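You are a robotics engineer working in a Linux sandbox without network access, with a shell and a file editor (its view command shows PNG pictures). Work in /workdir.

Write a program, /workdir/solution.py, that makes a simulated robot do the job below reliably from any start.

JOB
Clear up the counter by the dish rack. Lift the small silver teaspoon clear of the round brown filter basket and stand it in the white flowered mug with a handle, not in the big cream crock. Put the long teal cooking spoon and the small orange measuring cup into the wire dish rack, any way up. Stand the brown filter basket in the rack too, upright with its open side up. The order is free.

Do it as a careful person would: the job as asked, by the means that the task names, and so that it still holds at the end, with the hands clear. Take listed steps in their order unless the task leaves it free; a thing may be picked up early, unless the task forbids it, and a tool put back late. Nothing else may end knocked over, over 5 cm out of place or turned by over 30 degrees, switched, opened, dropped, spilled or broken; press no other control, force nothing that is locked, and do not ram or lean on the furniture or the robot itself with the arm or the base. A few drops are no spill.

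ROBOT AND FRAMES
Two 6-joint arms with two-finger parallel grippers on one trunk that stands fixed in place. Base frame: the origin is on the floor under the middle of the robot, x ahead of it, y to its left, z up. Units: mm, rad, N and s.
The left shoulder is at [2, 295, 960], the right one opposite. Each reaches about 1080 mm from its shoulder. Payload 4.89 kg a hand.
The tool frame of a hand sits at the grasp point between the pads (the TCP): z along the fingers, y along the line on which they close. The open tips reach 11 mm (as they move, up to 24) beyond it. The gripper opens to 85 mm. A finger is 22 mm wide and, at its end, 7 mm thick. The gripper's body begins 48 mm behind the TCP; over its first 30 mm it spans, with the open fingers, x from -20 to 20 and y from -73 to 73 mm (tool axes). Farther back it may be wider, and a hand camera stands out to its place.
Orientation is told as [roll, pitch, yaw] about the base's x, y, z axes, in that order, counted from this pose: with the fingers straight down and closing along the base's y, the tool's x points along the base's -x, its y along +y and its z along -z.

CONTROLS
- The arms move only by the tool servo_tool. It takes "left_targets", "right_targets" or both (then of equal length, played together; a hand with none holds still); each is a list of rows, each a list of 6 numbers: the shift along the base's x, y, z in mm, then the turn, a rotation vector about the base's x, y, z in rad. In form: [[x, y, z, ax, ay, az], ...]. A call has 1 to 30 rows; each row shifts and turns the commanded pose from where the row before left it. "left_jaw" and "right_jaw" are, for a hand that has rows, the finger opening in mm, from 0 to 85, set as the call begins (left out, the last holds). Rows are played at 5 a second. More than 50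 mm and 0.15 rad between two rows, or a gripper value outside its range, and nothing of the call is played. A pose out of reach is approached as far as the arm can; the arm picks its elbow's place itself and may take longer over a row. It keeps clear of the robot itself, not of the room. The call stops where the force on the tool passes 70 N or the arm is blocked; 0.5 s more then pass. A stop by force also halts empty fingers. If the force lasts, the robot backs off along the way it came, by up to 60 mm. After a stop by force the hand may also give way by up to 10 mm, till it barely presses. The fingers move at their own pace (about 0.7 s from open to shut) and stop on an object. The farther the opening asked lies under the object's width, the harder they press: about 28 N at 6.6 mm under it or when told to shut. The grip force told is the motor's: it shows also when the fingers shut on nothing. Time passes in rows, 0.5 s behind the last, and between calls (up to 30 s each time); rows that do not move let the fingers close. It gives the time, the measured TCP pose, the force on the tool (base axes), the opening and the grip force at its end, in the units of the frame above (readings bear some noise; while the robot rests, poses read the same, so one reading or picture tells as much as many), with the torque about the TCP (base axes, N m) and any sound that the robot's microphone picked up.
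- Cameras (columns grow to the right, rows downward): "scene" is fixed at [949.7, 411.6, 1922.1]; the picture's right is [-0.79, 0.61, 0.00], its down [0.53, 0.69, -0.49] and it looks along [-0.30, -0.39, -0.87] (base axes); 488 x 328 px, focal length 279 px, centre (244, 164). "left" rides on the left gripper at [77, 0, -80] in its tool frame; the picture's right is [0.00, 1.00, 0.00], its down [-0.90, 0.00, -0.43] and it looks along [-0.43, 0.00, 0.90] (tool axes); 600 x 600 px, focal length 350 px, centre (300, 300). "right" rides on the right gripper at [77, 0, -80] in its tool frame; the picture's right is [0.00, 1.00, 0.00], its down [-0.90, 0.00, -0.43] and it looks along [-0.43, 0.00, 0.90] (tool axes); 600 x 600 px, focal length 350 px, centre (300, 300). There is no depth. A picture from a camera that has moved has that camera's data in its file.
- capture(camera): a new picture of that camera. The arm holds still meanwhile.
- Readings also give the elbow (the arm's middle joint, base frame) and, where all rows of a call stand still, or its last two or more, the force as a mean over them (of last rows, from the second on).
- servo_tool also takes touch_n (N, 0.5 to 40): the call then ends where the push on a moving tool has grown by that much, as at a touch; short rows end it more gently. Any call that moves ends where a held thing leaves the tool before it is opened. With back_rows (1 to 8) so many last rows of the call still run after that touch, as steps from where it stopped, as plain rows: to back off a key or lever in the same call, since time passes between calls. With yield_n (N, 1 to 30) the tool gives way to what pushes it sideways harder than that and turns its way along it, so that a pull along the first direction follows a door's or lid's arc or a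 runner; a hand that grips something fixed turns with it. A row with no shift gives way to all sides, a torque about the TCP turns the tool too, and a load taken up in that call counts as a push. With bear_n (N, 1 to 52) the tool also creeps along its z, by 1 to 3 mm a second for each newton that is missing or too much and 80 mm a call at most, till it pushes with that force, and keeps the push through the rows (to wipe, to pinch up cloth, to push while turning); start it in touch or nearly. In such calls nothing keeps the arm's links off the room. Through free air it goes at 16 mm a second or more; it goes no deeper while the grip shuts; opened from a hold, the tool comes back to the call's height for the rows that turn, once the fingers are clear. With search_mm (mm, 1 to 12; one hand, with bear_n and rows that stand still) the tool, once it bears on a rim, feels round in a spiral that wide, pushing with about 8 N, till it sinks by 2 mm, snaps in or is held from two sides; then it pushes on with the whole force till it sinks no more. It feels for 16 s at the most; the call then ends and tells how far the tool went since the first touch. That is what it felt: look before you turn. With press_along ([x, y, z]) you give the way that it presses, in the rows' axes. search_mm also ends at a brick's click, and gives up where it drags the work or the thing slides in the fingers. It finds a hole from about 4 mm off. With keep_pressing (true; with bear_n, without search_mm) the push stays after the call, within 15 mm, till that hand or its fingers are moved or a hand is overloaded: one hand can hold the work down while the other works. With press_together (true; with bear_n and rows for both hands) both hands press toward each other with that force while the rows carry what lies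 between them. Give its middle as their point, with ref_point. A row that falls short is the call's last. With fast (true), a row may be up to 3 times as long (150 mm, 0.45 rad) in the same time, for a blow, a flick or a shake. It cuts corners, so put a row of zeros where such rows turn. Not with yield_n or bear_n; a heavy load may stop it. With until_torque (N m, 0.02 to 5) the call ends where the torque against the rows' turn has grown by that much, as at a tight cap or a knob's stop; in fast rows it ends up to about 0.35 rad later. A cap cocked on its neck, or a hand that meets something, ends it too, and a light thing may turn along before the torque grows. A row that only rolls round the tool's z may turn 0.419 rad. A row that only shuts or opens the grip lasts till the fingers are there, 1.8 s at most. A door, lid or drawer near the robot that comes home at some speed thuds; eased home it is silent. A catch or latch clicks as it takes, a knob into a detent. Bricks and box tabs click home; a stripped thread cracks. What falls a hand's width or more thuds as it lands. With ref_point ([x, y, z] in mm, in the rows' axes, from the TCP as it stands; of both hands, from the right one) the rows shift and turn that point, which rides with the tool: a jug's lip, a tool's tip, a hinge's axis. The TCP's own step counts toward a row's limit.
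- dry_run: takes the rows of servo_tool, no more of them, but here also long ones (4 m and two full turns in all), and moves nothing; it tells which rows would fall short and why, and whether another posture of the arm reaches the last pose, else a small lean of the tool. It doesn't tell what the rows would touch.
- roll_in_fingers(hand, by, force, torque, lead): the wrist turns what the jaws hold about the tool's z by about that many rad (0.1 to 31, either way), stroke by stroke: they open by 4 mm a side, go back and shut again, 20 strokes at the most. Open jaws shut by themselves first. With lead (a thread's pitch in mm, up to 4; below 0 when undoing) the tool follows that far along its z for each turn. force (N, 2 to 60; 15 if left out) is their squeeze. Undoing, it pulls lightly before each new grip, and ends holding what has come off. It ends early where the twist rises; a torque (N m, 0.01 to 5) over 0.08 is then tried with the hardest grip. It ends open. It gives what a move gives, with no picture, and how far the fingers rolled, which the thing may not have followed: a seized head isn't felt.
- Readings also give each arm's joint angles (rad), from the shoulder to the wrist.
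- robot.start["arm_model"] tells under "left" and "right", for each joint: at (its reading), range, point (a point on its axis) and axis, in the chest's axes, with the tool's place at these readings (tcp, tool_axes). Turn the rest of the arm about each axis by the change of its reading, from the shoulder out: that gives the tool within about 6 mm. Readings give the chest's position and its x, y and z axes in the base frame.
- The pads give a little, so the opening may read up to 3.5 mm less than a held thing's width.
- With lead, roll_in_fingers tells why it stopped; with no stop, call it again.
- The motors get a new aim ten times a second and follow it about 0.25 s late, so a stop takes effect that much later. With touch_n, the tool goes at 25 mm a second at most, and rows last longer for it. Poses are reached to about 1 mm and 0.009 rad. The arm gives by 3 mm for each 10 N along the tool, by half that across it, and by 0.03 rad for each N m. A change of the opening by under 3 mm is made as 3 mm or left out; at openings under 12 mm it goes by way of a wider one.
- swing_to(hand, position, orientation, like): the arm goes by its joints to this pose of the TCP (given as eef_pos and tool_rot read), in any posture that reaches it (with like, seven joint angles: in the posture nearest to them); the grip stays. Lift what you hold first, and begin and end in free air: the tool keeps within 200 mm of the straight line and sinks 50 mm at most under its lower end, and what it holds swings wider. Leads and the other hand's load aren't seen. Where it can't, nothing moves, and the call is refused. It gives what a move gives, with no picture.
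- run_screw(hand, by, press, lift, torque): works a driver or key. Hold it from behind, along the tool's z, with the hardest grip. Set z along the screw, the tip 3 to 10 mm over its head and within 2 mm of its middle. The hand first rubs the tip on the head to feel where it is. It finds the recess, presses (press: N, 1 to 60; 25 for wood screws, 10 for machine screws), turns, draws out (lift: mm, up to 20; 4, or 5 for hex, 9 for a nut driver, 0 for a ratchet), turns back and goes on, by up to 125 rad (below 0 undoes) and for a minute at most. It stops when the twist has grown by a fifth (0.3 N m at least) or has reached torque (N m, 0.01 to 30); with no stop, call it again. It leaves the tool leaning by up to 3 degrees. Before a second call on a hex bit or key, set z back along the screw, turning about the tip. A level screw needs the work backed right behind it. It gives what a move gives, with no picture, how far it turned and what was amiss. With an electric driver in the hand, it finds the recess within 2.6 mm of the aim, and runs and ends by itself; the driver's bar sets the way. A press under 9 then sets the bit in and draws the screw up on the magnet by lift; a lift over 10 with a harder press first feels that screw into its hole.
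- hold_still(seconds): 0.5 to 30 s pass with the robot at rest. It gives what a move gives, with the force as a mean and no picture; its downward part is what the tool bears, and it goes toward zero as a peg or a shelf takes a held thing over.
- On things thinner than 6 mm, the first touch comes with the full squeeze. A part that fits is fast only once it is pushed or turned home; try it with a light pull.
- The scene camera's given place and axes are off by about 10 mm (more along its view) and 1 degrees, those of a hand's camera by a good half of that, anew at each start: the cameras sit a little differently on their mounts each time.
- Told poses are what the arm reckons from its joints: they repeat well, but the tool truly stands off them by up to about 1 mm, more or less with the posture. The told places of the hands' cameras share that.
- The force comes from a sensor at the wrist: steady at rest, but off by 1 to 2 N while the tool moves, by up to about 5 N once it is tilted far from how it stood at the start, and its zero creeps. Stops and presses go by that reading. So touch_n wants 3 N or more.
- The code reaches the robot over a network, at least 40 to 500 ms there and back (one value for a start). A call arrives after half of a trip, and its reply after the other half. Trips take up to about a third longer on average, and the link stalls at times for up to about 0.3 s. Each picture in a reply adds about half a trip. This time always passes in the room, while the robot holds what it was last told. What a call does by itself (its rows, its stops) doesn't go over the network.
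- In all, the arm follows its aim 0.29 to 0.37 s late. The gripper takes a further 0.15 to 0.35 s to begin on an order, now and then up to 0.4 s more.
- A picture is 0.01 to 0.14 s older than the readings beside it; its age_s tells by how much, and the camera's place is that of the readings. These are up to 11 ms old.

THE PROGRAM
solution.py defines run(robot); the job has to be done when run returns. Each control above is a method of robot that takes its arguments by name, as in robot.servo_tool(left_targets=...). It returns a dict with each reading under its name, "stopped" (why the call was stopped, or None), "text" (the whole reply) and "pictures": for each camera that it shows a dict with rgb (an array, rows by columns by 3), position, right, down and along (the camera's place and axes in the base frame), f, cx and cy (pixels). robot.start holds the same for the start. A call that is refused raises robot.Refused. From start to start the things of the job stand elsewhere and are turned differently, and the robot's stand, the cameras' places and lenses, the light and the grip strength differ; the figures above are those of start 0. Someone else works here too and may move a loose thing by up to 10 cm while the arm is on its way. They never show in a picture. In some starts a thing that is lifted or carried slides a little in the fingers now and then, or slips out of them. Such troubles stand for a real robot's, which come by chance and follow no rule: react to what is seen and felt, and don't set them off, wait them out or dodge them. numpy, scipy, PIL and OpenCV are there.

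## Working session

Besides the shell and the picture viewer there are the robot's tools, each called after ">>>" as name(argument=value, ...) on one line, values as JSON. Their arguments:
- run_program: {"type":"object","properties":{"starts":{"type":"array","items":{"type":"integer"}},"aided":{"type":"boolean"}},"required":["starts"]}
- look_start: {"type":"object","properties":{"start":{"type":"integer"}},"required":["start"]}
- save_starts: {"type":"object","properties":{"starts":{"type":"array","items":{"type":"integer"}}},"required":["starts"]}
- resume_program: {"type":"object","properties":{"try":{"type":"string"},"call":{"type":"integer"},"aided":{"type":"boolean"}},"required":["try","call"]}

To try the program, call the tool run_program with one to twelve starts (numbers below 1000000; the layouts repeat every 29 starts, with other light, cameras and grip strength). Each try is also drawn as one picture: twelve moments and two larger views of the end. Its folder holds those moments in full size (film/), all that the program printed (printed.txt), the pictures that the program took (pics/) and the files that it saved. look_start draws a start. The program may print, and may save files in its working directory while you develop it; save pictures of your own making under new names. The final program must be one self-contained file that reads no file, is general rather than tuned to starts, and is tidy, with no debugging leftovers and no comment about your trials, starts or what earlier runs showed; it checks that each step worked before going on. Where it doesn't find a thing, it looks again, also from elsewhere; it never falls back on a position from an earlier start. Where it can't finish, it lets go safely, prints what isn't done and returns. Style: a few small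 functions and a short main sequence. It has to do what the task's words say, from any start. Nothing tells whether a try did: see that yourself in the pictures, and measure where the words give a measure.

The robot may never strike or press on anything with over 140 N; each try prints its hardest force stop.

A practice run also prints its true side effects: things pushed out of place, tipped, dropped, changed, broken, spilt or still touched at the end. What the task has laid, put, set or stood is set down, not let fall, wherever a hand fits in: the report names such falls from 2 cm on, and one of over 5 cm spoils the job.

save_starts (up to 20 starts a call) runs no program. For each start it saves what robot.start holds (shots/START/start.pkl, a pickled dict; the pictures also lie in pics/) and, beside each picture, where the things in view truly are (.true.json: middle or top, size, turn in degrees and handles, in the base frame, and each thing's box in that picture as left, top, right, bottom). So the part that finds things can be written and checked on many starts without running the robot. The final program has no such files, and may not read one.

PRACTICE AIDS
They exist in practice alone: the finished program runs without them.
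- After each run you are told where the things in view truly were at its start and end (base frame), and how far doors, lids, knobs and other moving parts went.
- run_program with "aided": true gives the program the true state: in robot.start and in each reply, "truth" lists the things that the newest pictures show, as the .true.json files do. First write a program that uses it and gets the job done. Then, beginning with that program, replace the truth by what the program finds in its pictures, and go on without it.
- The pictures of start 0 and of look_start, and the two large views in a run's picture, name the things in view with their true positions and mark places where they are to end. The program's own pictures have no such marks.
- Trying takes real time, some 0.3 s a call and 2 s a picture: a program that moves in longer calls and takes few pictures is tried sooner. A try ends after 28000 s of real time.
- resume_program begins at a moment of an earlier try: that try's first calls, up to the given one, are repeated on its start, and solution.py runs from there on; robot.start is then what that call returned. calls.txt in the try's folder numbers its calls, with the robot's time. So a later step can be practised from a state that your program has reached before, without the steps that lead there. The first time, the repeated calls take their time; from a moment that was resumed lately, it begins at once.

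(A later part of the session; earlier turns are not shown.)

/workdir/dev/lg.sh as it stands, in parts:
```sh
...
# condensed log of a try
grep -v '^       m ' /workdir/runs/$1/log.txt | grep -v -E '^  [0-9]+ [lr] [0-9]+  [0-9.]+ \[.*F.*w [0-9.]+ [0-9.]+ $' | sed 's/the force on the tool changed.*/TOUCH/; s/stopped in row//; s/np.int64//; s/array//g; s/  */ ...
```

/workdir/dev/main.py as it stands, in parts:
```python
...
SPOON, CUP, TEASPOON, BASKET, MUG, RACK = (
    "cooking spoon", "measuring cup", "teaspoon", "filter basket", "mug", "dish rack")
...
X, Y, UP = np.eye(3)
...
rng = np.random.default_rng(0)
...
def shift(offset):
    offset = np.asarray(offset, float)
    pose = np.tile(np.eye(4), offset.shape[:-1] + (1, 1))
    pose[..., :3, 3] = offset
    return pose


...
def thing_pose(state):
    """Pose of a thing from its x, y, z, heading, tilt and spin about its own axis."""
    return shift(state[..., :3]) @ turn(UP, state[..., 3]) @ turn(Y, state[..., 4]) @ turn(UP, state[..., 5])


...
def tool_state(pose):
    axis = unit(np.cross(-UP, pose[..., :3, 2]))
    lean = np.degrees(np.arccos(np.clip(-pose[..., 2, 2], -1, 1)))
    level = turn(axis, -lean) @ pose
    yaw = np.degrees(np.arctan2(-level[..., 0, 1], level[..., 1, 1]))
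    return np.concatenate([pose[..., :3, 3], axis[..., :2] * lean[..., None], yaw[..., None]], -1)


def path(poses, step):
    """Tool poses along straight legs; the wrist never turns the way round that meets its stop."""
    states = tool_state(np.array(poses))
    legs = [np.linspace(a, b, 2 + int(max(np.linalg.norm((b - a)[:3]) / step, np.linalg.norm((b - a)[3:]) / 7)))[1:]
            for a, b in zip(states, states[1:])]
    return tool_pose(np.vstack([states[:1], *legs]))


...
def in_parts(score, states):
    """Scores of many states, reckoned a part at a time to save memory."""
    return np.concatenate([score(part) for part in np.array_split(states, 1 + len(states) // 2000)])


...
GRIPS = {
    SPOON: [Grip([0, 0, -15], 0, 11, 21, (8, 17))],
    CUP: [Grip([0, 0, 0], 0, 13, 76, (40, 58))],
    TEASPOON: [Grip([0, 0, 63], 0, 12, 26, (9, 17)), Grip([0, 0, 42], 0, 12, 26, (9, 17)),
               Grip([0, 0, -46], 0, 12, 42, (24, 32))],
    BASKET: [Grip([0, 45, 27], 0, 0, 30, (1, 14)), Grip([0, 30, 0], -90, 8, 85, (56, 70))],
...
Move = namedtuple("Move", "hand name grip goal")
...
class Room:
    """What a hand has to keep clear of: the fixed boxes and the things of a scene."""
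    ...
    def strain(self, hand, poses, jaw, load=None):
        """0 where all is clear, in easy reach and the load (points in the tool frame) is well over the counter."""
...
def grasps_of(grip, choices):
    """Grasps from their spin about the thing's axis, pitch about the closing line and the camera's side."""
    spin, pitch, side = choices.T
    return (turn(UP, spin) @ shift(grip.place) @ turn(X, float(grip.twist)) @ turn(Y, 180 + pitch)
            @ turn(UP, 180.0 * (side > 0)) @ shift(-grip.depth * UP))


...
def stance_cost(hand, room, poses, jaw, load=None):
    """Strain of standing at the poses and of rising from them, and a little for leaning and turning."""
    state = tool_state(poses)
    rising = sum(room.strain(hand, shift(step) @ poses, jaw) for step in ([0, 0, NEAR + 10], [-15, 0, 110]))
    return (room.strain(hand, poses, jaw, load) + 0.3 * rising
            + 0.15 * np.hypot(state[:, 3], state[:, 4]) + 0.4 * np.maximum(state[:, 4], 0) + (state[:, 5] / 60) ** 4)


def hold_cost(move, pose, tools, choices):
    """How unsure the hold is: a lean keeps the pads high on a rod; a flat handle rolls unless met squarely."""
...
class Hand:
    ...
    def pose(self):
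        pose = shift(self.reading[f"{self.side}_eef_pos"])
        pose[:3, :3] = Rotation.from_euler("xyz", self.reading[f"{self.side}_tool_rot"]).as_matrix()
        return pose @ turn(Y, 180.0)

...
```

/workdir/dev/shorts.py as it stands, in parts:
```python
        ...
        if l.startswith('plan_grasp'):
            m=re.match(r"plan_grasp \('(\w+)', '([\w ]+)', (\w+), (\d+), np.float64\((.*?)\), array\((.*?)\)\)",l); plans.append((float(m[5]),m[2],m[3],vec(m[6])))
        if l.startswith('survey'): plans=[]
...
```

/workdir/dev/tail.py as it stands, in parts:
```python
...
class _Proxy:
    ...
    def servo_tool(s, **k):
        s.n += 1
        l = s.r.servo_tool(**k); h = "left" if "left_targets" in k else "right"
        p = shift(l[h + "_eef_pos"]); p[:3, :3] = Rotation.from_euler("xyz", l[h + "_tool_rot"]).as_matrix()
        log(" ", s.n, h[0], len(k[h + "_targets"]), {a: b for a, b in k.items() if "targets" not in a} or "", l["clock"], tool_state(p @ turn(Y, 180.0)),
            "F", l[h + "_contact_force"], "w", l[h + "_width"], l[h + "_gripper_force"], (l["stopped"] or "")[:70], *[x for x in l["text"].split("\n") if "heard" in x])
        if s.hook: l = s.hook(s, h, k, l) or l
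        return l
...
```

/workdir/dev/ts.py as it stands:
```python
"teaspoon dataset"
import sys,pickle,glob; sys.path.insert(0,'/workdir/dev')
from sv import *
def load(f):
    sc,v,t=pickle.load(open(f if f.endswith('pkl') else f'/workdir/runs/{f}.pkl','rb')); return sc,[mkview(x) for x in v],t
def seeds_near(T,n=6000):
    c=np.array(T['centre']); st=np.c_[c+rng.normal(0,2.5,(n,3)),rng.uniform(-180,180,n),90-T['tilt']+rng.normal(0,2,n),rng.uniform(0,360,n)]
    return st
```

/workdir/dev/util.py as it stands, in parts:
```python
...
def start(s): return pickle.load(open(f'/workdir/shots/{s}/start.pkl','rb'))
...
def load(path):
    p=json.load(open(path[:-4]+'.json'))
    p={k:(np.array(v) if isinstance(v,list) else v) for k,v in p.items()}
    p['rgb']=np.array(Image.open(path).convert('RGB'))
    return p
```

View /workdir/runs/043_start277/film.png

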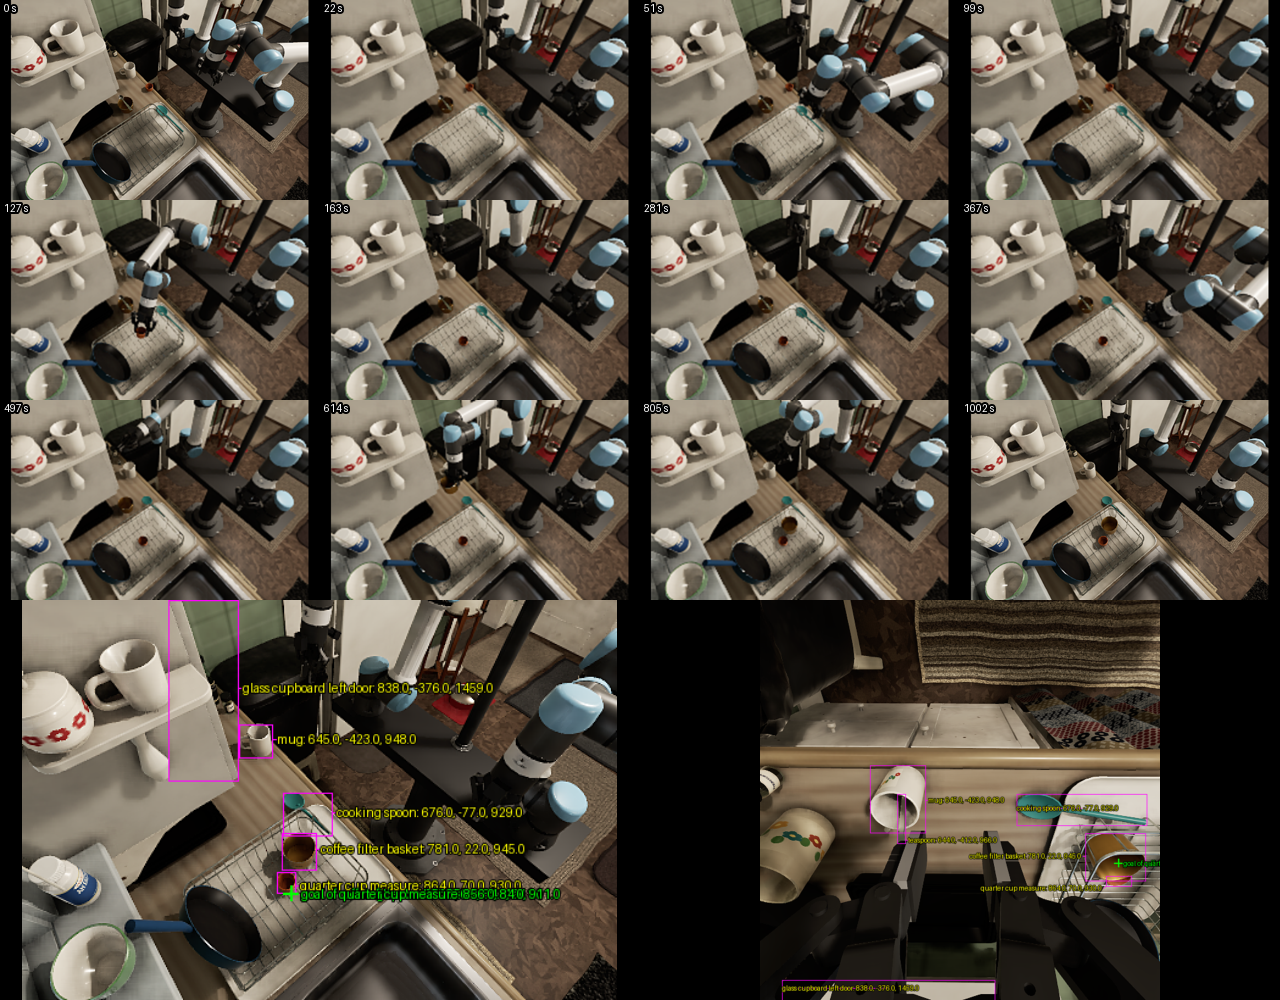

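```bash
cd /workdir && ls runs/043_start277 | tr '\n' ' '; grep -v '^       m ' runs/043_start277/log.txt | sed 's/the force on the tool changed.*/TOUCH/; s/stopped in row//; s/np.int64//; s/np.float64//; s/array//g; s/  */ /g' | awk '/^survey/{n++} n>=2' | head -100 | cut -c1-200
```

```text
calls.txt close02.pkl close04.pkl close06.pkl close10.pkl close13.pkl film film.png log.txt overmug11.pkl pics printed.txt solution.py survey01.pkl survey03.pkl survey05.pkl survey07.pkl survey08.pkl survey09.pkl survey12.pkl survey14.pkl survey15.pkl survey16.pkl survey17.pkl survey18.pkl survey #3 6 views
 dish rack [894. 82.1 900. 0.2 0. 0. ] 0.53
 mug [ 628. -414.6 947.5 154.1 0. 180. ] 0.61 true [645.0, -423.0, 948.0] yaw -26.0 tilt 0
 filter basket [ 809.7 -191.3 933.8 -104.7 1.3 180. ] 0.57 true [810.0, -190.0, 933.0] yaw 180.0 tilt 0
 measuring cup [ 862.8 68.7 931.7 -136.9 0.5 180. ] 0.64 true [863.0, 71.0, 930.0] yaw 126.0 tilt 0
 cooking spoon [645.4 46.3 910.8 92.9 91.4 180. ] 0.68 true [645.0, 47.0, 911.0] yaw -177.0 tilt 0
 teaspoon [ 808.7 -192.8 969. 90.3 90. 180. ] 0.39 true [810.0, -191.0, 969.0] yaw 180.0 tilt 0 t 24.5
plan_grasp ('left', 'cooking spoon', False, 21, (33.0), ([642.6, 31.4, 921.6, -0.4, -18.8, -86.8])) t 8.6
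 69 l 1 {'left_jaw': 21} 200.7 [ 479.7 309.6 1229.4 0.2 -10. -0.2] F [0.2, -0.2, 0.1] w 21.1 0.1 
 70 l 15 204.6 [ 642.1 31.2 1074.8 -0.7 -18.6 -86.7] F [0.0, 0.2, 0.9] w 21.1 0.0 
 71 l 15 {'touch_n': 7} 210.2 [627.5 31.9 964.3 -0.3 -19. -86.8] F [0.3, -0.1, 1.2] w 21.1 0.1 
saved close 4
look_closely (([-2.4, -0.1, -0.8]), ' true [645.0, 47.0, 911.0] yaw -177.0 tilt 0') t 0.1
 73 l 23 {'touch_n': 4} 215.6 [639.1 31.8 931.5 -0.3 -18.9 -86.8] F [-0.2, -0.5, 2.1] w 21.1 0.0 21 (left hand): TOUCH
 74 l 1 216.7 [639. 31.8 931.5 -0.3 -19.1 -86.8] F [-0.4, -0.2, 5.3] w 21.1 0.0 
 75 l 1 {'left_jaw': 0} 218.2 [638.9 31.7 930.4 -0.5 -19. -86.7] F [-0.1, 0.0, 3.9] w 11.9 39.7 
 76 l 5 220.0 [642.3 31.6 965.7 -0.2 -18.5 -86.8] F [0.2, 0.2, 0.4] w 0.0 30.7 5 (left hand): the held thing left the tool; the comman
pick_up TROUBLE it slipped out of the fingers
 77 l 7 222.4 [ 642.1 31.6 1071.1 -0.2 -18.5 -86.8] F [0.1, -0.7, -0.1] w 0.0 31.1 
 78 l 15 226.3 [ 479.5 310. 1229.2 -0.1 -9.9 0.2] F [0.6, -0.6, 0.4] w 0.0 30.3 
 79 l 9 229.1 [ 689. 192.7 1201.7 -22.8 -16. -2. ] F [0.8, 0.1, 2.1] w 0.0 31.1 
 81 l 5 231.4 [ 725.7 103.3 1187.7 -6.7 -11.9 -0.8] F [-0.4, 0.1, 1.1] w 0.0 30.9 
 83 l 6 233.8 [ 646.3 -2.3 1209.2 13.8 -23.2 1.6] F [0.5, -0.1, 0.4] w 0.0 30.8 
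 85 l 13 237.7 [ 480.4 310. 1230.1 -0.2 -10. -0.2] F [-0.2, -0.4, 0.0] w 0.0 31.2 
 86 r 8 240.3 [ 641.5 -234.6 1203.2 -22. -18.1 -1.6] F [-1.0, -1.3, -0.8] w 75.9 0.1 
 88 r 7 242.9 [ 691.6 -363.8 1223.6 3. -8.8 -0.2] F [-0.2, 0.3, -0.5] w 75.9 0.1 
 90 r 6 245.6 [ 658.6 -484.6 1201. 26.4 -14.8 2.3] F [-0.4, 1.4, -0.6] w 75.9 0.0 
 92 r 10 248.9 [ 479.3 -310.7 1230. 0.3 -10. 0.2] F [-0.5, -0.1, -0.2] w 75.9 0.0 
survey #5 6 views
 measuring cup [ 862.9 68.7 931.6 -136.9 1.2 180. ] 0.64 true [863.0, 71.0, 930.0] yaw 126.0 tilt 0
 dish rack [894. 81.8 900. 0.1 0. 0. ] 0.55
 mug [ 628.1 -414.7 947.5 154.1 0. 180. ] 0.61 true [645.0, -423.0, 948.0] yaw -26.0 tilt 0
 filter basket [ 809.7 -191.2 933.8 -101.9 0.9 180. ] 0.57 true [810.0, -190.0, 933.0] yaw 180.0 tilt 0
 cooking spoon [649. 53.9 911.1 98. 90.9 180. ] 0.67 true [649.0, 55.0, 911.0] yaw -172.0 tilt 10
 teaspoon [ 808.5 -192.9 969.7 90.2 90.2 180. ] 0.39 true [810.0, -191.0, 969.0] yaw 180.0 tilt 0 t 23.9
plan_grasp ('left', 'cooking spoon', False, 21, (37.0), ([647. , 38.6, 921.6, 2.2, -21.9, -81.8])) t 9.2
 93 l 1 {'left_jaw': 21} 280.6 [ 480.5 310.3 1229.9 -0.2 -10. -0.2] F [0.3, 0.0, 0.2] w 20.8 0.0 
 94 l 14 284.4 [ 647.5 39. 1073.7 2.2 -22. -82.1] F [-0.4, 0.4, 0.6] w 20.8 0.1 
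 95 l 15 {'touch_n': 7} 290.0 [630.4 37.7 963.2 2.1 -21.9 -82. ] F [-0.3, -0.4, 1.2] w 20.8 0.1 
saved close 6
look_closely (([-1.8, -0.3, -0.7]), ' true [649.0, 55.0, 911.0] yaw -172.0 tilt 10') t 0.1
 97 l 22 {'touch_n': 4} 295.2 [642.7 37.1 931.8 2.3 -21.9 -81.5] F [0.4, -0.7, 1.2] w 20.8 0.0 20 (left hand): TOUCH
 98 l 1 296.3 [642.6 37.1 931.7 2.3 -22. -81.5] F [0.0, -0.1, 4.6] w 20.8 0.0 
 99 l 1 {'left_jaw': 0} 298.0 [642.2 37.6 930.6 2.5 -22. -81.7] F [0.1, -0.3, 3.4] w 11.9 40.0 
 100 l 6 300.1 [627. 39. 965.6 2. -21.8 -81.5] F [0.1, 0.3, 0.3] w 11.9 39.2 
pick_up [ 8.8 -3.1 -0.5] t 0.3
plan_place [ 643.6 -152.7 955. 1.4 -22.1 -86.9] t 3.4
 101 l 8 305.8 [ 641.6 -128.7 995. 1.3 -21.9 -86.1] F [-0.4, -0.2, 0.8] w 0.0 32.1 7 (left hand): the held thing left the tool; the comman
set_down TROUBLE it slipped out of the fingers
 102 l 6 308.0 [ 641.6 -128.6 1071. 1.2 -21.9 -86.1] F [-0.1, -0.6, 0.1] w 0.0 32.0 
 103 l 17 312.3 [ 479.8 309.4 1229.7 0.1 -9.9 -0.1] F [0.4, -1.0, 0.5] w 0.0 32.3 
 104 l 9 315.0 [ 688.7 193. 1201. -23.1 -16. -1.6] F [0.3, 0.4, 1.3] w 0.0 32.4 
 106 l 5 317.3 [ 725.7 103.1 1187.5 -6.6 -11.6 -0.7] F [0.1, 0.5, 1.1] w 0.0 32.6 
 108 l 6 319.8 [ 645.9 -1.6 1209.7 13.8 -23.6 1.2] F [0.6, 0.4, 0.5] w 0.0 32.3 
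 110 l 13 323.6 [ 479.8 309.3 1229.3 -0.1 -10. -0.2] F [0.7, -0.7, 0.8] w 0.0 32.0 
 111 r 8 326.2 [ 641.6 -235.1 1203.4 -21.8 -18.1 -1.9] F [-0.9, -1.2, -0.7] w 75.9 0.0 
 113 r 6 328.7 [ 692.6 -364. 1223.1 3.2 -8.7 0.6] F [-0.6, 0.1, -0.2] w 75.9 0.1 
 115 r 6 331.1 [ 657.4 -485. 1200.7 26.2 -14.7 2. ] F [-0.7, 1.3, -0.3] w 75.9 0.1 
 117 r 10 334.4 [ 479.6 -309.6 1230.4 0.1 -10. -0.2] F [-0.3, -0.2, -0.3] w 75.9 0.2 
survey #7 6 views
 measuring cup [ 863.8 67.9 931.9 -158.4 0.7 180. ] 0.65 true [864.0, 70.0, 930.0] yaw 126.0 tilt 0
 dish rack [898. 83.6 900. 0.1 0. 0. ] 0.54
 mug [ 628. -414.7 947.5 154.2 0. 180. ] 0.61 true [645.0, -423.0, 948.0] yaw -26.0 tilt 0
 filter basket [ 810.1 -191.4 933.2 -135.8 1. 180. ] 0.57 true [810.0, -190.0, 933.0] yaw 180.0 tilt 0
 cooking spoon [675.9 -76.9 931.4 89.8 75.1 180. ] 0.73 true [676.0, -77.0, 929.0] yaw -180.0 tilt 15
 teaspoon [ 808.8 -193.5 969.2 90.3 90.3 180. ] 0.41 true [810.0, -191.0, 969.0] yaw 180.0 tilt 0 t 22.8
plan_grasp ('left', 'cooking spoon', False, 21, (292.0), ([675.8, -91.4, 938.5, 0.1, -0. , -90.2])) t 7.6
plan_grasp ('right', 'cooking spoon', False, 21, (287.0), ([ 675.8, -101.3, 932.2, 64.5, -0.2, -90.2])) t 8.7
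plan_grasp ('left', 'cooking spoon', True, 21, (359.0), ([675.8, -91.4, 938.5, 0.1, -0. , -90.2])) t 5.0
plan_grasp ('right', 'cooking spoon', True, 21, (401.0), ([675.8, -91.4, 938.5, -0. , 0. , -90.2])) t 5.8
 118 l 9 367.2 [ 693.3 194.9 1201. -23. -15.5 -1.9] F [0.6, 0.5, 1.3] w 0.0 32.5 
 120 l 5 369.4 [ 729.9 104.2 1187.9 -6.5 -11.9 -0.6] F [0.1, 0.4, 0.7] w 0.0 31.5 
 122 l 6 371.9 [ 650.1 0.2 1209.9 13.6 -23.5 1.5] F [0.2, 0.6, -0.2] w 0.0 32.4 
 124 l 13 375.8 [ 479.3 310.2 1229.5 0.2 -9.8 -0.2] F [0.1, -0.5, 0.7] w 0.0 32.2 
 125 r 8 378.4 [ 645.5 -232.9 1203.6 -22.2 -18.1 -1.8] F [-0.9, -1.2, -0.6] w 75.9 0.0 
 127 r 7 381.0 [ 696.2 -362.7 1223. 3.1 -8.7 0.4] F [-0.4, 0.3, -0.5] w 75.9 0.0 
 129 r 6 383.5 [ 661.9 -482.8 1201.4 26.5 -14.9 2.3] F [-0.1, 1.3, -0.4] w 75.9 0.0 
 131 r 10 386.8 [ 480. -310.4 1229.4 0.1 -9.9 -0.2] F [-0.1, -0.2, -0.5] w 75.9 0.0 
survey #8 6 views
 measuring cup [ 863.5 67.8 931.9 -157.2 0.7 180. ] 0.64 true [864.0, 70.0, 930.0] yaw 126.0 tilt 0
 dish rack [898.1 83.9 900. 0.1 0. 0. ] 0.54
 mug [ 628.1 -414.5 947.5 7.4 0. 180. ] 0.60 true [645.0, -423.0, 948.0] yaw -26.0 tilt 0
 filter basket [ 809.8 -191.2 933.8 -101.3 1.2 180. ] 0.57 true [810.0, -190.0, 933.0] yaw 180.0 tilt 0
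 cooking spoon [675.8 -76.7 931.6 89.9 74.9 180. ] 0.72 true [676.0, -77.0, 929.0] yaw -180.0 tilt 15
 teaspoon [ 808.4 -193.4 969.9 90.2 90.3 180. ] 0.39 true [810.0, -191.0, 969.0] yaw 180.0 tilt 0 t 21.9
plan_grasp ('left', 'cooking spoon', False, 21, (277.0), ([675.8, -91.3, 938.7, 0.1, -0. , -90.1])) t 8.0
plan_grasp ('right', 'cooking spoon', False, 21, (277.0), ([675.8, -91.3, 938.7, 0.1, -0. , -90.1])) t 8.6
plan_grasp ('left', 'cooking spoon', True, 21, (345.0), ([675.8, -91.2, 938.7, 0.1, -0. , -90.1])) t 5.2
plan_grasp ('right', 'cooking spoon', True, 21, (387.0), ([675.8, -91.2, 938.7, 0. , -0. , -90.1])) t 6.0
 132 l 9 419.5 [ 694.2 194.7 1200.7 -22.9 -16. -1.7] F [0.4, 0.7, 1.6] w 0.0 32.9 
 134 l 5 421.8 [ 728.9 104.7 1187.2 -6.8 -11.8 -0.8] F [0.2, -0.3, 1.0] w 0.0 32.1 
 136 l 6 424.3 [ 650.7 0.2 1210.5 13.8 -23.3 1.3] F [-0.1, 0.0, 0.3] w 0.0 32.7 
 138 l 13 428.1 [ 479.8 310.2 1229.7 -0.2 -9.9 0.1] F [0.6, -0.9, 0.1] w 0.0 32.0 
 139 r 8 430.7 [ 645.6 -232.7 1204.2 -21.9 -18.1 -1.8] F [-1.5, -1.1, -0.8] w 75.9 0.0 
 141 r 6 433.2 [ 696.2 -361.6 1222.8 3.1 -8.5 0.3] F [-0.6, 0.0, -0.5] w 75.9 0.1 
 143 r 6 435.6 [ 662.5 -482.7 1201.1 26.5 -15.1 1.9] F [-0.5, 0.7, -0.8] w 75.9 0.1 
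 145 r 10 438.9 [ 480.4 -310.6 1229.3 -0.2 -9.6 0.3] F [-0.1, -0.1, -0.2] w 75.9 0.0 
survey #9 6 views
 measuring cup [ 864. 67.7 931.6 -140.5 0.8 180. ] 0.64 true [864.0, 70.0, 930.0] yaw 126.0 tilt 0
 dish rack [898. 82.8 900. -0.2 0. 0. ] 0.54
```

```bash
cd /workdir && cat > dev/shallow.py <<'E'
import glob,re
for f in sorted(glob.glob("runs/*/log.txt")):
    L=[l for l in open(f) if not l.startswith("       m ")]
    for i,l in enumerate(L):
        if l.startswith("plan_grasp") and "cooking spoon" in l and "False" in l and not L[i+1].startswith("plan_grasp"):
            seg=[]
            for m in L[i+1:]:
                if m.startswith("survey"): break
                seg.append(m)
            g=[m for m in seg if "_jaw': 0}" in m]
            if not g: continue
            t=[m for m in seg if "TROUBLE" in m]
            tr=[m for m in seg if m.startswith("look_closely")]
            print(f[5:17], re.sub(r" +"," ",g[0].split("}")[1].strip())[6:], re.findall(r"true (\[.*\])",tr[0])[:1] if tr else "", t[0][:30].strip() if t else "")
E
python dev/shallow.py | tail -70
```

```text
014_start101 [687.8 139.7 931.3 -0. -19. -87.2] F [-0.5, -0.5, 2.9] w 12.0 45.8 ['[695.0, 147.0, 911.0]'] 
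014_start103 [639.4 37.8 931.8 -1.5 -18.9 -87. ] F [-0.2, -0.7, 3.3] w 11.9 34.1 ['[645.0, 47.0, 911.0]'] 
014_start104 [689. 37.9 930.4 -0. -17. -87. ] F [1.3, 0.2, 3.5] w 11.9 28.8 ['[695.0, 47.0, 911.0]'] 
014_start106 [739.3 87.2 930. 0.3 -17.3 -87. ] F [-0.7, -1.3, 2.1] w 12.0 30.0 ['[745.0, 97.0, 911.0]'] 
014_start107 [688.1 136.8 931.1 0. -18.7 -87.4] F [1.1, 0.5, 3.4] w 11.8 38.6 ['[695.0, 147.0, 911.0]'] 
021_start110 [688. 134.7 930.9 -0.5 -18.7 -87.3] F [-0.6, -0.6, 2.3] w 12.1 21.4 ['[695.0, 147.0, 911.0]'] 
021_start111 [637.8 82.8 930.4 -1.7 -19.2 -87.4] F [-0.2, 0.6, 3.9] w 11.9 38.6 ['[645.0, 97.0, 911.0]'] 
021_start112 [690.6 138.6 931.5 -1.2 -18.2 -87.3] F [0.8, 0.1, 2.2] w 12.0 39.4 ['[695.0, 147.0, 911.0]'] 
021_start113 [640.1 82.9 931.3 -0.3 -19.2 -87.1] F [-0.1, -0.1, 2.7] w 12.1 31.2 ['[645.0, 97.0, 911.0]'] set_down TROUBLE it slipped ou
021_start114 [638.7 81.5 931.5 0.5 -18.9 -87.3] F [0.9, 0.2, 2.7] w 11.9 25.6 ['[645.0, 97.0, 911.0]'] 
021_start115 [640.1 82.8 930.3 0.5 -17. -86.8] F [-0.5, -1.4, 3.1] w 12.0 31.6 ['[645.0, 97.0, 911.0]'] 
023_start117 [639.7 82.5 930.8 0.1 -19. -87.2] F [-0.3, -1.2, 3.4] w 12.0 21.0 ['[645.0, 97.0, 911.0]'] 
023_start123 [689.5 83.6 930.4 0.3 -19.2 -86.6] F [-0.3, -1.2, 4.5] w 12.0 26.7 ['[695.0, 97.0, 911.0]'] Traceback (most recent call last):
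  File "/workdir/dev/shallow.py", line 5, in <module>
    if l.startswith("plan_grasp") and "cooking spoon" in l and "False" in l and not L[i+1].startswith("plan_grasp"):
                                                                                    ~^^^^^
IndexError: list index out of range
```

```bash
cd /workdir && cat dev/sim.py | head -60; cat dev/ed.py; cat dev/plain.py | head -30
```

```text
"kinematic dry test of the planner over layouts"
import sys,time,os; sys.path.insert(0,'/workdir/dev')
import util, data, main
from main import *
np.set_printoptions(precision=0,suppress=True,linewidth=220)
def scene_of(s):
    T=util.truth(s); o=util.off(s)
    return {RACK:np.r_[o[:2]+[945,135],900,0,0,0],MUG:np.r_[data.mugc(T['mug'])[:2],947.5,T['mug']['yaw'],0,0],
      BASKET:np.r_[T['coffee filter basket']['centre'][:2],932.5,0,0,0],CUP:np.r_[T['quarter cup measure']['centre'][:2],917.5,0,0,0],
      SPOON:np.r_[T['cooking spoon']['centre'],93,90,180],TEASPOON:np.r_[T['teaspoon']['centre'][:2],966.5,90,90,180]}
class Rb: 
    def __init__(s,n): s.start=util.start(n)
def worst(h,room,route,jaw,load=None): return room.strain(h,path(route,12)[1:],jaw,load).max()
def step(H,n,sc,o):
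    t=time.time(); m,g=plan_move(H,n,sc); h=m.hand; j=m.grip.jaw; P=thing_pose(sc[n])@g; full,rest=Room(sc),Room(sc,n,m.goal.height); G=plan_place(m,rest,g); L=load_of(n,g)
    print('  ',n[:8],h.side[0],'FINAL' if m.goal.final else 'aside',j,tool_state(P)-o,tool_state(G)-o,np.array([full.strain(h,P,j),rest.strain(h,G,j,L)]),end=' ')
    r1=way_out(h,full,P,j); r2=way_out(h,rest,P,m.grip.widths[1],L); r3=way_out(h,rest,G,j,L)
    print(np.array([worst(h,full,r1,j),worst(h,rest,r2,m.grip.widths[1],L),worst(h,rest,r3,j,L),min(worst(h,rest,[r2[-1],d@r2[-1],d@r3[-1],r3[-1]],j,L) for d in [shift([-b,0,u]) for b in (0,60,140) for u in (0,50)])]),round(time.time()-t))
    Q=G@np.linalg.inv(g); sc[n]=np.r_[Q[:3,3],Rotation.from_matrix(Q[:3,:3]).as_euler('ZYZ',degrees=True)]
    if n==SPOON and not m.goal.final: sc[n][2]=916
    return m.goal.final
if __name__=='__main__':
  for s in map(int,sys.argv[1:]):
    sc=scene_of(s); rb=Rb(s); H=[Hand(rb,'left'),Hand(rb,'right')]; o=np.r_[util.off(s),0,0,0]
    print(s,o[:2])
    for n in [n for n in JOB if n[:2] in os.environ.get('N','co me te fi')]:
        try:
            for k in range(3):
                if step(H,n,sc,o): break
        except Trouble as e: print('TROUBLE',n,e)
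s=open('/workdir/dev/main.py').read()
def rep(a,b,new):
    global s
    i=s.index(a); j=s.index(b,i) if b else len(s); s=s[:i]+new+s[j:]
def sub(a,b):
    global s
    assert s.count(a)==1,(a,s.count(a)); s=s.replace(a,b)
def done(): open('/workdir/dev/main.py','w').write(s)
"views of the last surveys of a run without logs"
import sys,glob,json,pickle,os; sys.path.insert(0,'/workdir/dev')
from ts import *
def pic(f):
    j=json.load(open(f[:-3]+'json')); j={k:(np.array(v) if isinstance(v,list) else v) for k,v in j.items()}
    j['rgb']=cv2.imread(f)[...,::-1].copy(); return j
def views_of(run):
    fs=sorted(glob.glob(f'/workdir/runs/{run}/pics/*_left.png')+glob.glob(f'/workdir/runs/{run}/pics/*_right.png'))
    c=f'/workdir/runs/{run}/mounts.pk'
    if not os.path.exists(c): pickle.dump({h:fit_mount([pic(f) for f in fs if h in f][:7])[0] for h in ('left','right')},open(c,'wb'))
    M=pickle.load(open(c,'rb'))
    return [(os.path.basename(f),f,M['left' if 'left' in f else 'right']) for f in fs]
def mk(t): return View(pic(t[1]),t[2])
```

```bash
cd /workdir && sed -i 's/L=\[l for l in open(f) if not l.startswith("       m ")\]/L=[l for l in open(f) if not l.startswith("       m ")]+[""]/' dev/shallow.py && python dev/shallow.py | tail -n +14 | cut -c1-170; echo; echo "all slips in logs:"; grep -c "slipped" runs/*/printed.txt | grep -v ":0" | while IFS=: read f n; do echo "$f $(grep slipped $f | cut -d: -f1 | tr '\n' ',')"; done
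```

```text
025_start207 [688.5 31.3 930.3 0.7 -18.6 -86.7] F [-0.6, 0.1, 2.8] w 12.0 41.8 ['[695.0, 47.0, 911.0]'] 
026_start203 [688.4 83.2 931.2 -0.6 -19.1 -87.1] F [-1.0, -1.7, 2.9] w 11.9 27.7 ['[695.0, 97.0, 911.0]'] 
026_start209 [690.7 132.5 931.8 0.3 -18.5 -87.2] F [0.5, -0.9, 4.1] w 12.0 27.9 ['[695.0, 147.0, 911.0]'] 
026_start210 [687.7 84.1 931.7 -0.3 -19.2 -87. ] F [0.9, -0.9, 2.2] w 12.0 20.2 ['[695.0, 97.0, 911.0]'] 
026_start211 [637.3 81.3 931.4 -0.4 -17.5 -86.9] F [0.0, -1.0, 3.1] w 11.8 21.9 ['[645.0, 97.0, 911.0]'] 
026_start212 [739.5 31. 930.6 1.6 -18.6 -86.7] F [-0.7, -1.2, 3.0] w 12.0 22.0 ['[745.0, 47.0, 911.0]'] 
026_start213 [687.8 85.4 931. 0.4 -19.2 -86.8] F [-0.1, -0.5, 3.8] w 12.1 38.6 ['[695.0, 97.0, 911.0]'] 
026_start214 [741.1 84.6 931.7 -0.8 -17.2 -87.4] F [-0.7, -0.3, 3.3] w 12.1 25.9 ['[745.0, 97.0, 911.0]'] 
026_start215 [688.3 82.6 931.4 -0.3 -18.8 -86.6] F [0.2, -0.7, 3.4] w 12.0 38.1 ['[695.0, 97.0, 911.0]'] set_down TROUBLE it slipped ou
026_start215 [700.3 -19.3 932.7 -2.5 -24.1 -85.4] F [0.2, -0.6, 3.7] w 12.0 38.3 ['[705.0, -3.0, 920.0]'] 
027_start216 [688.2 32.9 931.1 0.2 -19.1 -86.6] F [-0.7, -0.1, 3.5] w 12.1 40.9 ['[695.0, 47.0, 911.0]'] 
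027_start217 [687.8 133.3 931. -0.4 -18.7 -86.7] F [-0.1, -0.1, 2.4] w 12.0 23.9 ['[695.0, 147.0, 911.0]'] 
027_start218 [687. 133.1 930.8 -0.1 -18.9 -87.2] F [-0.3, -0.7, 4.9] w 12.0 24.7 ['[695.0, 147.0, 911.0]'] 
027_start219 [640.1 32.9 930.6 0.3 -18.6 -86.9] F [1.0, 0.5, 3.1] w 12.0 27.5 ['[645.0, 47.0, 911.0]'] 
027_start220 [688.8 35.3 931. -0.5 -19.5 -87.1] F [-0.5, -1.1, 3.7] w 11.9 30.3 ['[695.0, 47.0, 911.0]'] 
027_start221 [640.2 84.2 931.2 0.6 -19.2 -86.6] F [-0.7, 0.8, 3.7] w 12.0 28.1 ['[645.0, 97.0, 911.0]'] 
027_start222 [738.8 82.8 930.2 1.4 -19. -86.6] F [-0.5, 0.4, 2.6] w 12.2 34.8 ['[745.0, 97.0, 911.0]'] 
027_start223 [687.4 132.1 931.1 0.3 -19. -86.8] F [1.9, -0.9, 1.8] w 12.0 39.8 ['[695.0, 147.0, 911.0]'] 
043_start277 [638.9 31.7 930.4 -0.5 -19. -86.7] F [-0.1, 0.0, 3.9] w 11.9 39.7 ['[645.0, 47.0, 911.0]'] pick_up TROUBLE it slipped out
043_start277 [642.2 37.6 930.6 2.5 -22. -81.7] F [0.1, -0.3, 3.4] w 11.9 40.0 ['[649.0, 55.0, 911.0]'] set_down TROUBLE it slipped ou
043_start279 [638.7 83. 930.9 0.2 -19.2 -86.9] F [-1.6, -0.3, 1.5] w 12.0 35.1 ['[645.0, 97.0, 911.0]'] 
043_start280 [738.6 81.1 930.7 -1.3 -19.3 -86.9] F [-0.1, 1.2, 2.5] w 12.1 28.9 ['[745.0, 97.0, 911.0]'] 

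all slips in logs:
runs/009_start0/printed.txt cooking spoon,
runs/011_start0/printed.txt cooking spoon,
runs/011_start2/printed.txt cooking spoon,
runs/013_start0/printed.txt cooking spoon,
runs/013_start10/printed.txt filter basket,
runs/013_start11/printed.txt cooking spoon,cooking spoon,cooking spoon,cooking spoon,
runs/019_start104/printed.txt teaspoon,teaspoon,teaspoon,
runs/021_start113/printed.txt cooking spoon,
runs/024_start203/printed.txt cooking spoon,
runs/024_start207/printed.txt cooking spoon,
runs/026_start211/printed.txt cooking spoon,
runs/026_start215/printed.txt cooking spoon,
runs/027_start217/printed.txt cooking spoon,
runs/030_start231/printed.txt filter basket,
runs/031_start234/printed.txt cooking spoon,
runs/031_start236/printed.txt filter basket,
runs/036_start269/printed.txt cooking spoon,cooking spoon,
runs/036_start270/printed.txt cooking spoon,cooking spoon,
runs/036_start271/printed.txt teaspoon,
runs/037_start301/printed.txt teaspoon,
runs/037_start302/printed.txt teaspoon,
runs/037_start304/printed.txt teaspoon,
runs/040_start303/printed.txt teaspoon,
runs/040_start304/printed.txt teaspoon,teaspoon,
runs/040_start305/printed.txt teaspoon,
runs/042_start277/printed.txt cooking spoon,
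runs/042_start279/printed.txt cooking spoon,
runs/043_start277/printed.txt cooking spoon,cooking spoon,
```

```bash
cd /workdir && cat > dev/why.py <<'E'
import sys,pickle; sys.path.insert(0,'/workdir/dev')
import util, main
from main import *
np.set_printoptions(precision=1,suppress=True,linewidth=200)
class Rb:
    def __init__(s): s.start=pickle.load(open('/workdir/shots/0/start.pkl','rb'))
rb=Rb(); H=[Hand(rb,'left'),Hand(rb,'right')]
if __name__=='__main__':
    sc,_,_=pickle.load(open('runs/043_start277/survey07.pkl','rb'))
    g=GRIPS[SPOON][0]; pose=thing_pose(sc[SPOON]); full,rest=Room(sc),Room(sc,SPOON)
    ch=rng.uniform([-360,-150,-1],[360,150,1],(40000,3))
    for z in (-70,-45,-30,-15,10,40,70,100):
        g=g._replace(place=[0,0,z])
        for h in H:
            tools=pose@grasps_of(g,ch)
            c=in_parts(lambda c:(lambda t:stance_cost(h,rest,t,g.jaw)+0.6*sum(full.strain(h,t@shift(-b*UP),g.jaw) for b in (0,25))+hold_cost(Move(h,SPOON,g,None),pose,t,c))(pose@grasps_of(g,c)),ch)
            i=c.argmin(); t=tools[i]
            print(z,h.side,c[i].round(),tool_state(t),rest.strain(h,t,g.jaw).round(),[full.strain(h,t@shift(-b*UP),g.jaw).round() for b in (0,25)],[rest.strain(h,shift(s)@t,g.jaw).round() for s in ([0,0,55],[-15,0,110])])
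E
ls shots | head -3; python dev/why.py
```

```text
0
1
10
-70 left 87.0 [ 675.6 -145.8  924.3    6.4   -0.6   89.7] 0.0 [np.float64(114.0), np.float64(0.0)] [np.float64(0.0), np.float64(0.0)]
-70 right 73.0 [ 675.6 -147.1  924.    13.2   -0.4  -90.2] 1.0 [np.float64(83.0), np.float64(0.0)] [np.float64(0.0), np.float64(0.0)]
-45 left 54.0 [ 675.6 -121.6  930.7    6.4   -0.6   89.7] 6.0 [np.float64(49.0), np.float64(0.0)] [np.float64(0.0), np.float64(0.0)]
-45 right 54.0 [ 675.6 -121.6  930.7    6.4   -0.6   89.7] 6.0 [np.float64(49.0), np.float64(0.0)] [np.float64(0.0), np.float64(0.0)]
-30 left 371.0 [ 673.7 -103.   934.1  -15.2  -11.1   84.9] 181.0 [np.float64(181.0), np.float64(58.0)] [np.float64(0.0), np.float64(0.0)]
-30 right 257.0 [ 675.9 -111.1  933.3   28.3    0.4   89.8] 131.0 [np.float64(131.0), np.float64(0.0)] [np.float64(0.0), np.float64(0.0)]
-15 left 290.0 [675.9 -91.4 938.5  -0.1   0.2 -90.1] 166.0 [np.float64(166.0), np.float64(15.0)] [np.float64(0.0), np.float64(0.0)]
-15 right 277.0 [ 675.8 -101.2  932.5   63.3    0.   -90.3] 72.0 [np.float64(72.0), np.float64(52.0)] [np.float64(32.0), np.float64(32.0)]
10 left 172.0 [670.  -60.6 940.4 -40.7 -36.2  59.6] 39.0 [np.float64(39.0), np.float64(0.0)] [np.float64(39.0), np.float64(0.0)]
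10 right 159.0 [669.8 -60.4 940.  -42.2 -37.6  57.4] 31.0 [np.float64(31.0), np.float64(2.0)] [np.float64(31.0), np.float64(2.0)]
40 left 318.0 [666.5 -39.6 947.1   8.5 -60.   81.1] 127.0 [np.float64(127.0), np.float64(7.0)] [np.float64(127.0), np.float64(0.0)]
40 right 337.0 [666.8 -39.9 947.6   9.9 -56.8  81.9] 141.0 [np.float64(141.0), np.float64(0.0)] [np.float64(141.0), np.float64(0.0)]
70 left 316.0 [666.6 -10.7 954.7   8.9 -60.5  81.2] 127.0 [np.float64(127.0), np.float64(1.0)] [np.float64(127.0), np.float64(0.0)]
70 right 289.0 [671.5   0.1 952.9 -64.4 -31.5  29.8] 60.0 [np.float64(60.0), np.float64(50.0)] [np.float64(60.0), np.float64(56.0)]
100 left 321.0 [666.5  18.5 962.3   7.9 -61.5  80.7] 130.0 [np.float64(130.0), np.float64(0.0)] [np.float64(128.0), np.float64(0.0)]
100 right 283.0 [671.5  29.1 960.5 -64.9 -32.3  28.4] 58.0 [np.float64(58.0), np.float64(48.0)] [np.float64(58.0), np.float64(53.0)]
```

```bash
cd /workdir && for r in 027_start217 026_start211 031_start234 036_start269 036_start270; do echo "== $r"; cat runs/$r/printed.txt; done; grep -v '^       m ' runs/027_start217/log.txt | sed 's/the force on the tool changed.*/TOUCH/; s/stopped in row//; s/np.int64//; s/np.float64//; s/array//g; s/  */ /g' | grep -n -E "spoon|TROUBLE|left the" | grep -v teaspoon | cut -c1-190 | head -40; cat dev/drop.py; cat /tmp/d.py
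```

```text
== 027_start217
cooking spoon: it slipped out of the fingers
filter basket: it is no longer where it was
done
== 026_start211
cooking spoon: it slipped out of the fingers
done
== 031_start234
cooking spoon: it slipped out of the fingers
teaspoon: the teaspoon was not found
teaspoon: the teaspoon was not found
not done: teaspoon
== 036_start269
cooking spoon: it slipped out of the fingers
cooking spoon: it slipped out of the fingers
done
== 036_start270
cooking spoon: it slipped out of the fingers
cooking spoon: it slipped out of the fingers
done
31: cooking spoon [695.1 147.8 910.3 92.9 91.6 180. ] 0.69 true [695.0, 147.0, 911.0] yaw -177.0 tilt 0
65: cooking spoon [695. 147.9 910.8 92.8 91.3 180. ] 0.68 true [695.0, 147.0, 911.0] yaw -177.0 tilt 0
67:plan_grasp ('left', 'cooking spoon', False, 21, (33.0), ([692.2, 133. , 921.5, -0.4, -18.8, -87. ])) t 7.4
101: cooking spoon [698.5 -37.3 917.9 95.6 82.7 180. ] 0.73 true [699.0, -38.0, 918.0] yaw -174.0 tilt 8
103:plan_grasp ('left', 'cooking spoon', True, 21, (78.0), ([700. , -52.2, 927. , 0.1, 0. , -84.4])) t 7.5
115: 107 l 16 308.9 [ 906.8 251.7 1172. -2.8 -25.4 7.5] F [1.1, 0.1, -1.3] w 0.0 18.9 16 (left hand): the held thing left the tool; the comma heard: thud
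130: cooking spoon [ 868.9 238.9 917.7 -172.8 90.3 180. ] 0.46 true [866.0, 238.0, 919.0] yaw -83.0 tilt 10
132:plan_grasp ('left', 'cooking spoon', True, 21, (69.0), ([883.7, 240.8, 928.8, 0. , -0.3, 7.2])) t 4.2
167: cooking spoon [ 893.1 248.6 918.6 -172.8 89.9 180. ] 0.50 true [891.0, 248.0, 919.0] yaw -83.0 tilt 10
208: cooking spoon [ 892.8 248.7 918.4 -172.9 90. 180. ] 0.51 true [891.0, 248.0, 919.0] yaw -83.0 tilt 10
219:look_closely TROUBLE it is no longer where it was
220:pick_up TROUBLE it is no longer where it was
232: cooking spoon [ 892.7 248.7 918.7 -172.9 90.1 180. ] 0.50 true [891.0, 248.0, 919.0] yaw -83.0 tilt 10
266: cooking spoon [ 892.7 248.4 918.4 -172.8 89.6 180. ] 0.51 true [891.0, 248.0, 919.0] yaw -83.0 tilt 10

# ---- dev only: open the jaws once while the teaspoon is carried, to practise the recovery
JOB=(TEASPOON,)
_LEFT=[None]; _R=[]
_move=Hand.move
def _m(self,*goals,step=35,**o):
    if not _R:
        _R.append(np.random.default_rng(int(self.robot.start["pictures"]["left"]["rgb"].sum()))); _LEFT[0]=_R[0].uniform(*DIST)
    if self.load is not None and _LEFT[0] is not None:
        P=path([self.pose,*goals],3); d=np.r_[0,np.cumsum(np.linalg.norm(np.diff(P[:,:3,3],axis=0),axis=1))]
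        if d[-1]>_LEFT[0]:
            k=np.searchsorted(d,_LEFT[0]); _LEFT[0]=None; w=self.width
            _move(self,*P[max(1,k//2):k+1:max(1,k-k//2)],P[k],step=step); self.let_go(min(85,w+14)); self.grip(0); log("INJECTED",tool_state(self.pose))
            raise Trouble("injected drop")
        _LEFT[0]-=d[-1]
    return _move(self,*goals,step=step,**o)
Hand.move=_m
_li=look_into_mug
def look_into_mug(hand,scene):
    v=_li(hand,scene); _save("nearmug",scene,v); log("saved near",len(_SURVEYS)); return v
_ft=find_teaspoon
_fit=fit
def fit(name,states,views,former=()):
    r=_fit(name,states,views,former)
    if name==TEASPOON: log("     fit",len(states),len(views),len(former),r[0],round(float(r[1]),2))
    return r
def find_teaspoon(hand,scene,views,former,placed):
    _save("far",scene,views); log("saved far",len(_SURVEYS))
    r=_ft(hand,scene,views,former,placed); log("TEASPOON",r,_true(TEASPOON)); return r
DIST=(30,230)
```

```bash
cd /workdir && for r in 021_start113 026_start215 026_start211 024_start203 024_start207; do echo "== $r"; grep -v '^       m ' runs/$r/log.txt | sed 's/the force on the tool changed.*/TOUCH/; s/stopped in row//; s/np.int64//; s/np.float64//; s/array//g; s/  */ /g' | grep -B4 -A22 "left the" | grep -E "^ [0-9]+ l .*w (0|1[0-3])\.|cooking spoon \[|dish rack|plan_place" | grep -v "w 0.0 [0-9.]* $" | cut -c1-170; done; for s in 269 270; do echo "== $s"; awk '{printf "%s:%s%s ", $1,$2,($4=="capture"?"c":"")}' runs/036_start$s/calls.txt | tr ' ' '\n' | sed -n 69,160p | tr '\n' ' '; echo; done
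```

```text
== 021_start113
 75 l 1 {'left_jaw': 0} 202.8 [640.1 82.9 931.3 -0.3 -19.2 -87.1] F [-0.1, -0.1, 2.7] w 12.1 31.2 
 76 l 8 205.1 [ 621.5 82.6 1022.1 -0.3 -18.1 -86.6] F [0.1, 0.0, -1.5] w 12.1 30.8 
plan_place [ 646.9 -100.2 952.5 1.2 -19.2 -87.2] t 3.1
 77 l 8 210.3 [ 646.8 -99.2 1024.5 1.1 -19.4 -87.5] F [0.1, 0.4, -0.1] w 0.0 25.0 8 (left hand): the held thing left the tool; the comman heard: thud
 dish rack [895.4 137.1 900. 0.8 0. 0. ] 0.52
 cooking spoon [648.8 -44.9 926.8 92. 78.6 180. ] 0.75 true [650.0, -46.0, 924.0] yaw -178.0 tilt 12
== 026_start215
 75 l 1 {'left_jaw': 0} 221.9 [688.3 82.6 931.4 -0.3 -18.8 -86.6] F [0.2, -0.7, 3.4] w 12.0 38.1 
 76 l 5 223.8 [691.9 82.2 966. -0.7 -19. -86.6] F [-0.5, -0.1, -0.3] w 12.0 37.5 
plan_place [ 693.2 -102.3 955. 1.2 -18.8 -86.7] t 2.6
 77 l 8 228.7 [693.1 -80.3 996.3 1. -18.6 -86.7] F [0.5, 0.1, 0.9] w 0.0 30.4 7 (left hand): the held thing left the tool; the comman
 dish rack [943.6 133.2 900. 0.2 0. 0. ] 0.52
 cooking spoon [704.7 -4.5 918.4 93.5 94.2 180. ] 0.53 true [705.0, -3.0, 920.0] yaw -178.0 tilt 28
== 026_start211
 105 l 1 {'left_jaw': 0} 305.0 [651.3 -94.8 929.5 -0.1 0.1 -84.2] F [-0.1, -0.6, -0.3] w 11.8 21.9 
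 106 l 18 307.4 [ 653.1 -94.5 1036.1 -2. -2.8 -84.2] F [-0.2, -0.6, -0.9] w 0.0 17.4 9 (left hand): the held thing left the tool; the comman
 dish rack [894.7 137.1 900. 0.9 0. 0. ] 0.52
 cooking spoon [652.2 -62.6 922.5 95. 80.3 180. ] 0.72 true [653.0, -63.0, 921.0] yaw -175.0 tilt 10
== 024_start203
== 024_start207
== 269
69:185.6 70:189.3 71:194.7 72:194.8c 73:198.9 74:199.8 75:201.5 76:202.8 77:204.9 78:208.6 79:211.2 80:211.2c 81:212.9 82:213.0c 83:214.9 84:215.0c 85:217.9 86:220.3 87:220.3c 88:222.4 89:222.5c 90:224.4 91:224.5c 92:227.1 93:258.4 94:262.1 95:267.5 96:267.5c 97:272.0 98:272.9 99:274.4 100:275.9 101:278.1 102:281.8 103:284.3 104:284.3c 105:286.1 106:286.1c 107:288.1 108:288.1c 109:291.1 110:294.3 111:294.3c 112:297.2 113:297.2c 114:299.2 115:299.2c 116:301.8 117:333.3 118:337.0 119:342.6 120:342.6c 121:346.6 122:347.5 123:348.8 124:350.7 125:356.1 126:357.2 127:364.1 128:365.4 129:367.1 130:369.1 131:373.0 132:375.5 133:375.6c 134:377.3 135:377.4c 136:379.3 137:379.4c 138:382.3 139:385.5 140:385.6c 141:388.5 142:388.5c 143:390.5 144:390.5c 145:393.1 146:424.0 147:427.9 148:432.4 149:432.4c 150:437.9 151:438.8 152:440.1 153:444.4 154:449.9 155:453.0 156:453.1c 157:455.2 158:455.3c 159:459.7 160:467.8 
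== 270
69:223.6 70:227.7 71:233.4 72:234.0c 73:239.1 74:240.4 75:242.2 76:243.8 77:246.3 78:250.5 79:254.0 80:254.5c 81:256.8 82:257.3c 83:259.9 84:260.3c 85:264.4 86:267.6 87:268.1c 88:270.8 89:271.2c 90:273.7 91:274.1c 92:277.9 93:308.4 94:312.6 95:318.5 96:318.9c 97:324.1 98:325.5 99:327.3 100:329.0 101:331.5 102:335.6 103:339.3 104:339.8c 105:342.1 106:342.5c 107:345.2 108:345.7c 109:349.8 110:353.0 111:353.5c 112:356.3 113:356.7c 114:359.2 115:359.7c 116:363.4 117:393.1 118:397.4 119:403.3 120:403.7c 121:408.7 122:410.1 123:411.8 124:414.2 125:419.6 126:421.1 127:428.3 128:430.4 129:432.1 130:434.4 131:436.7 132:441.5 133:445.1 134:445.5c 135:447.9 136:448.6c 137:451.1 138:451.6c 139:455.8 140:458.9 141:459.4c 142:461.9 143:462.4c 144:465.0 145:465.5c 146:469.2 147:500.5 148:505.4 149:510.7 150:511.1c 151:517.1 152:518.4 153:520.1 154:525.0 155:530.9 156:534.6 157:535.1c 158:537.9 159:538.5c 160:542.9 grep: runs/024_start203/log.txt: No such file or directory
grep: runs/024_start207/log.txt: No such file or directory
```

```bash
cd /workdir && grep -n "left_jaw': 0" runs/043_start280/log.txt runs/043_start279/log.txt | cut -c1-150; cat > solution.py <<'E'
import numpy as np
def run(robot):
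    def go(rows, **k):
        r = robot.servo_tool(left_targets=rows, **k)
        return r
    def show(tag, r): print(tag, r["left_eef_pos"], r["left_contact_force"], r["left_width"], r["left_gripper_force"], (r["stopped"] or "")[:50])
    show("start", robot.start)
    up = 0
    for extra in (0, 0, 1, 2, 3, 4, 5):
        if extra - up: go([[0, 0, extra - up, 0, 0, 0]]); up = extra
        r = go([[0] * 6], left_jaw=0); show(f"shut +{extra}", r)
        r = go([[0, 0, 5, 0, 0, 0]] * 3); show("   lifted", r)
        if r["left_width"] < 5: break
        r = go([[0, 0, -5, 0, 0, 0]] * 3)
        r = go([[0] * 6], left_jaw=21)
E
```

```text
runs/043_start280/log.txt:98:  75 l 1 {'left_jaw': 0} 223.1 [738.6  81.1 930.7  -1.3 -19.3 -86.9] F [-0.1, 1.2, 2.5] w 12.1 28.9 
runs/043_start280/log.txt:145:  105 l 1 {'left_jaw': 0} 322.6 [ 751.1 -102.6  928.6   -3.5   -2.9  -84.9] F [-0.7, 0.4, 1.6] w 12.1 28.5 
runs/043_start279/log.txt:98:  75 l 1 {'left_jaw': 0} 232.3 [638.7  83.  930.9   0.2 -19.2 -86.9] F [-1.6, -0.3, 1.5] w 12.0 35.1 
runs/043_start279/log.txt:145:  105 l 1 {'left_jaw': 0} 335.0 [ 649.6 -101.5  925.2    3.4   -1.6  -85.1] F [-0.7, -0.3, -0.2] w 11.6 35.0 
```

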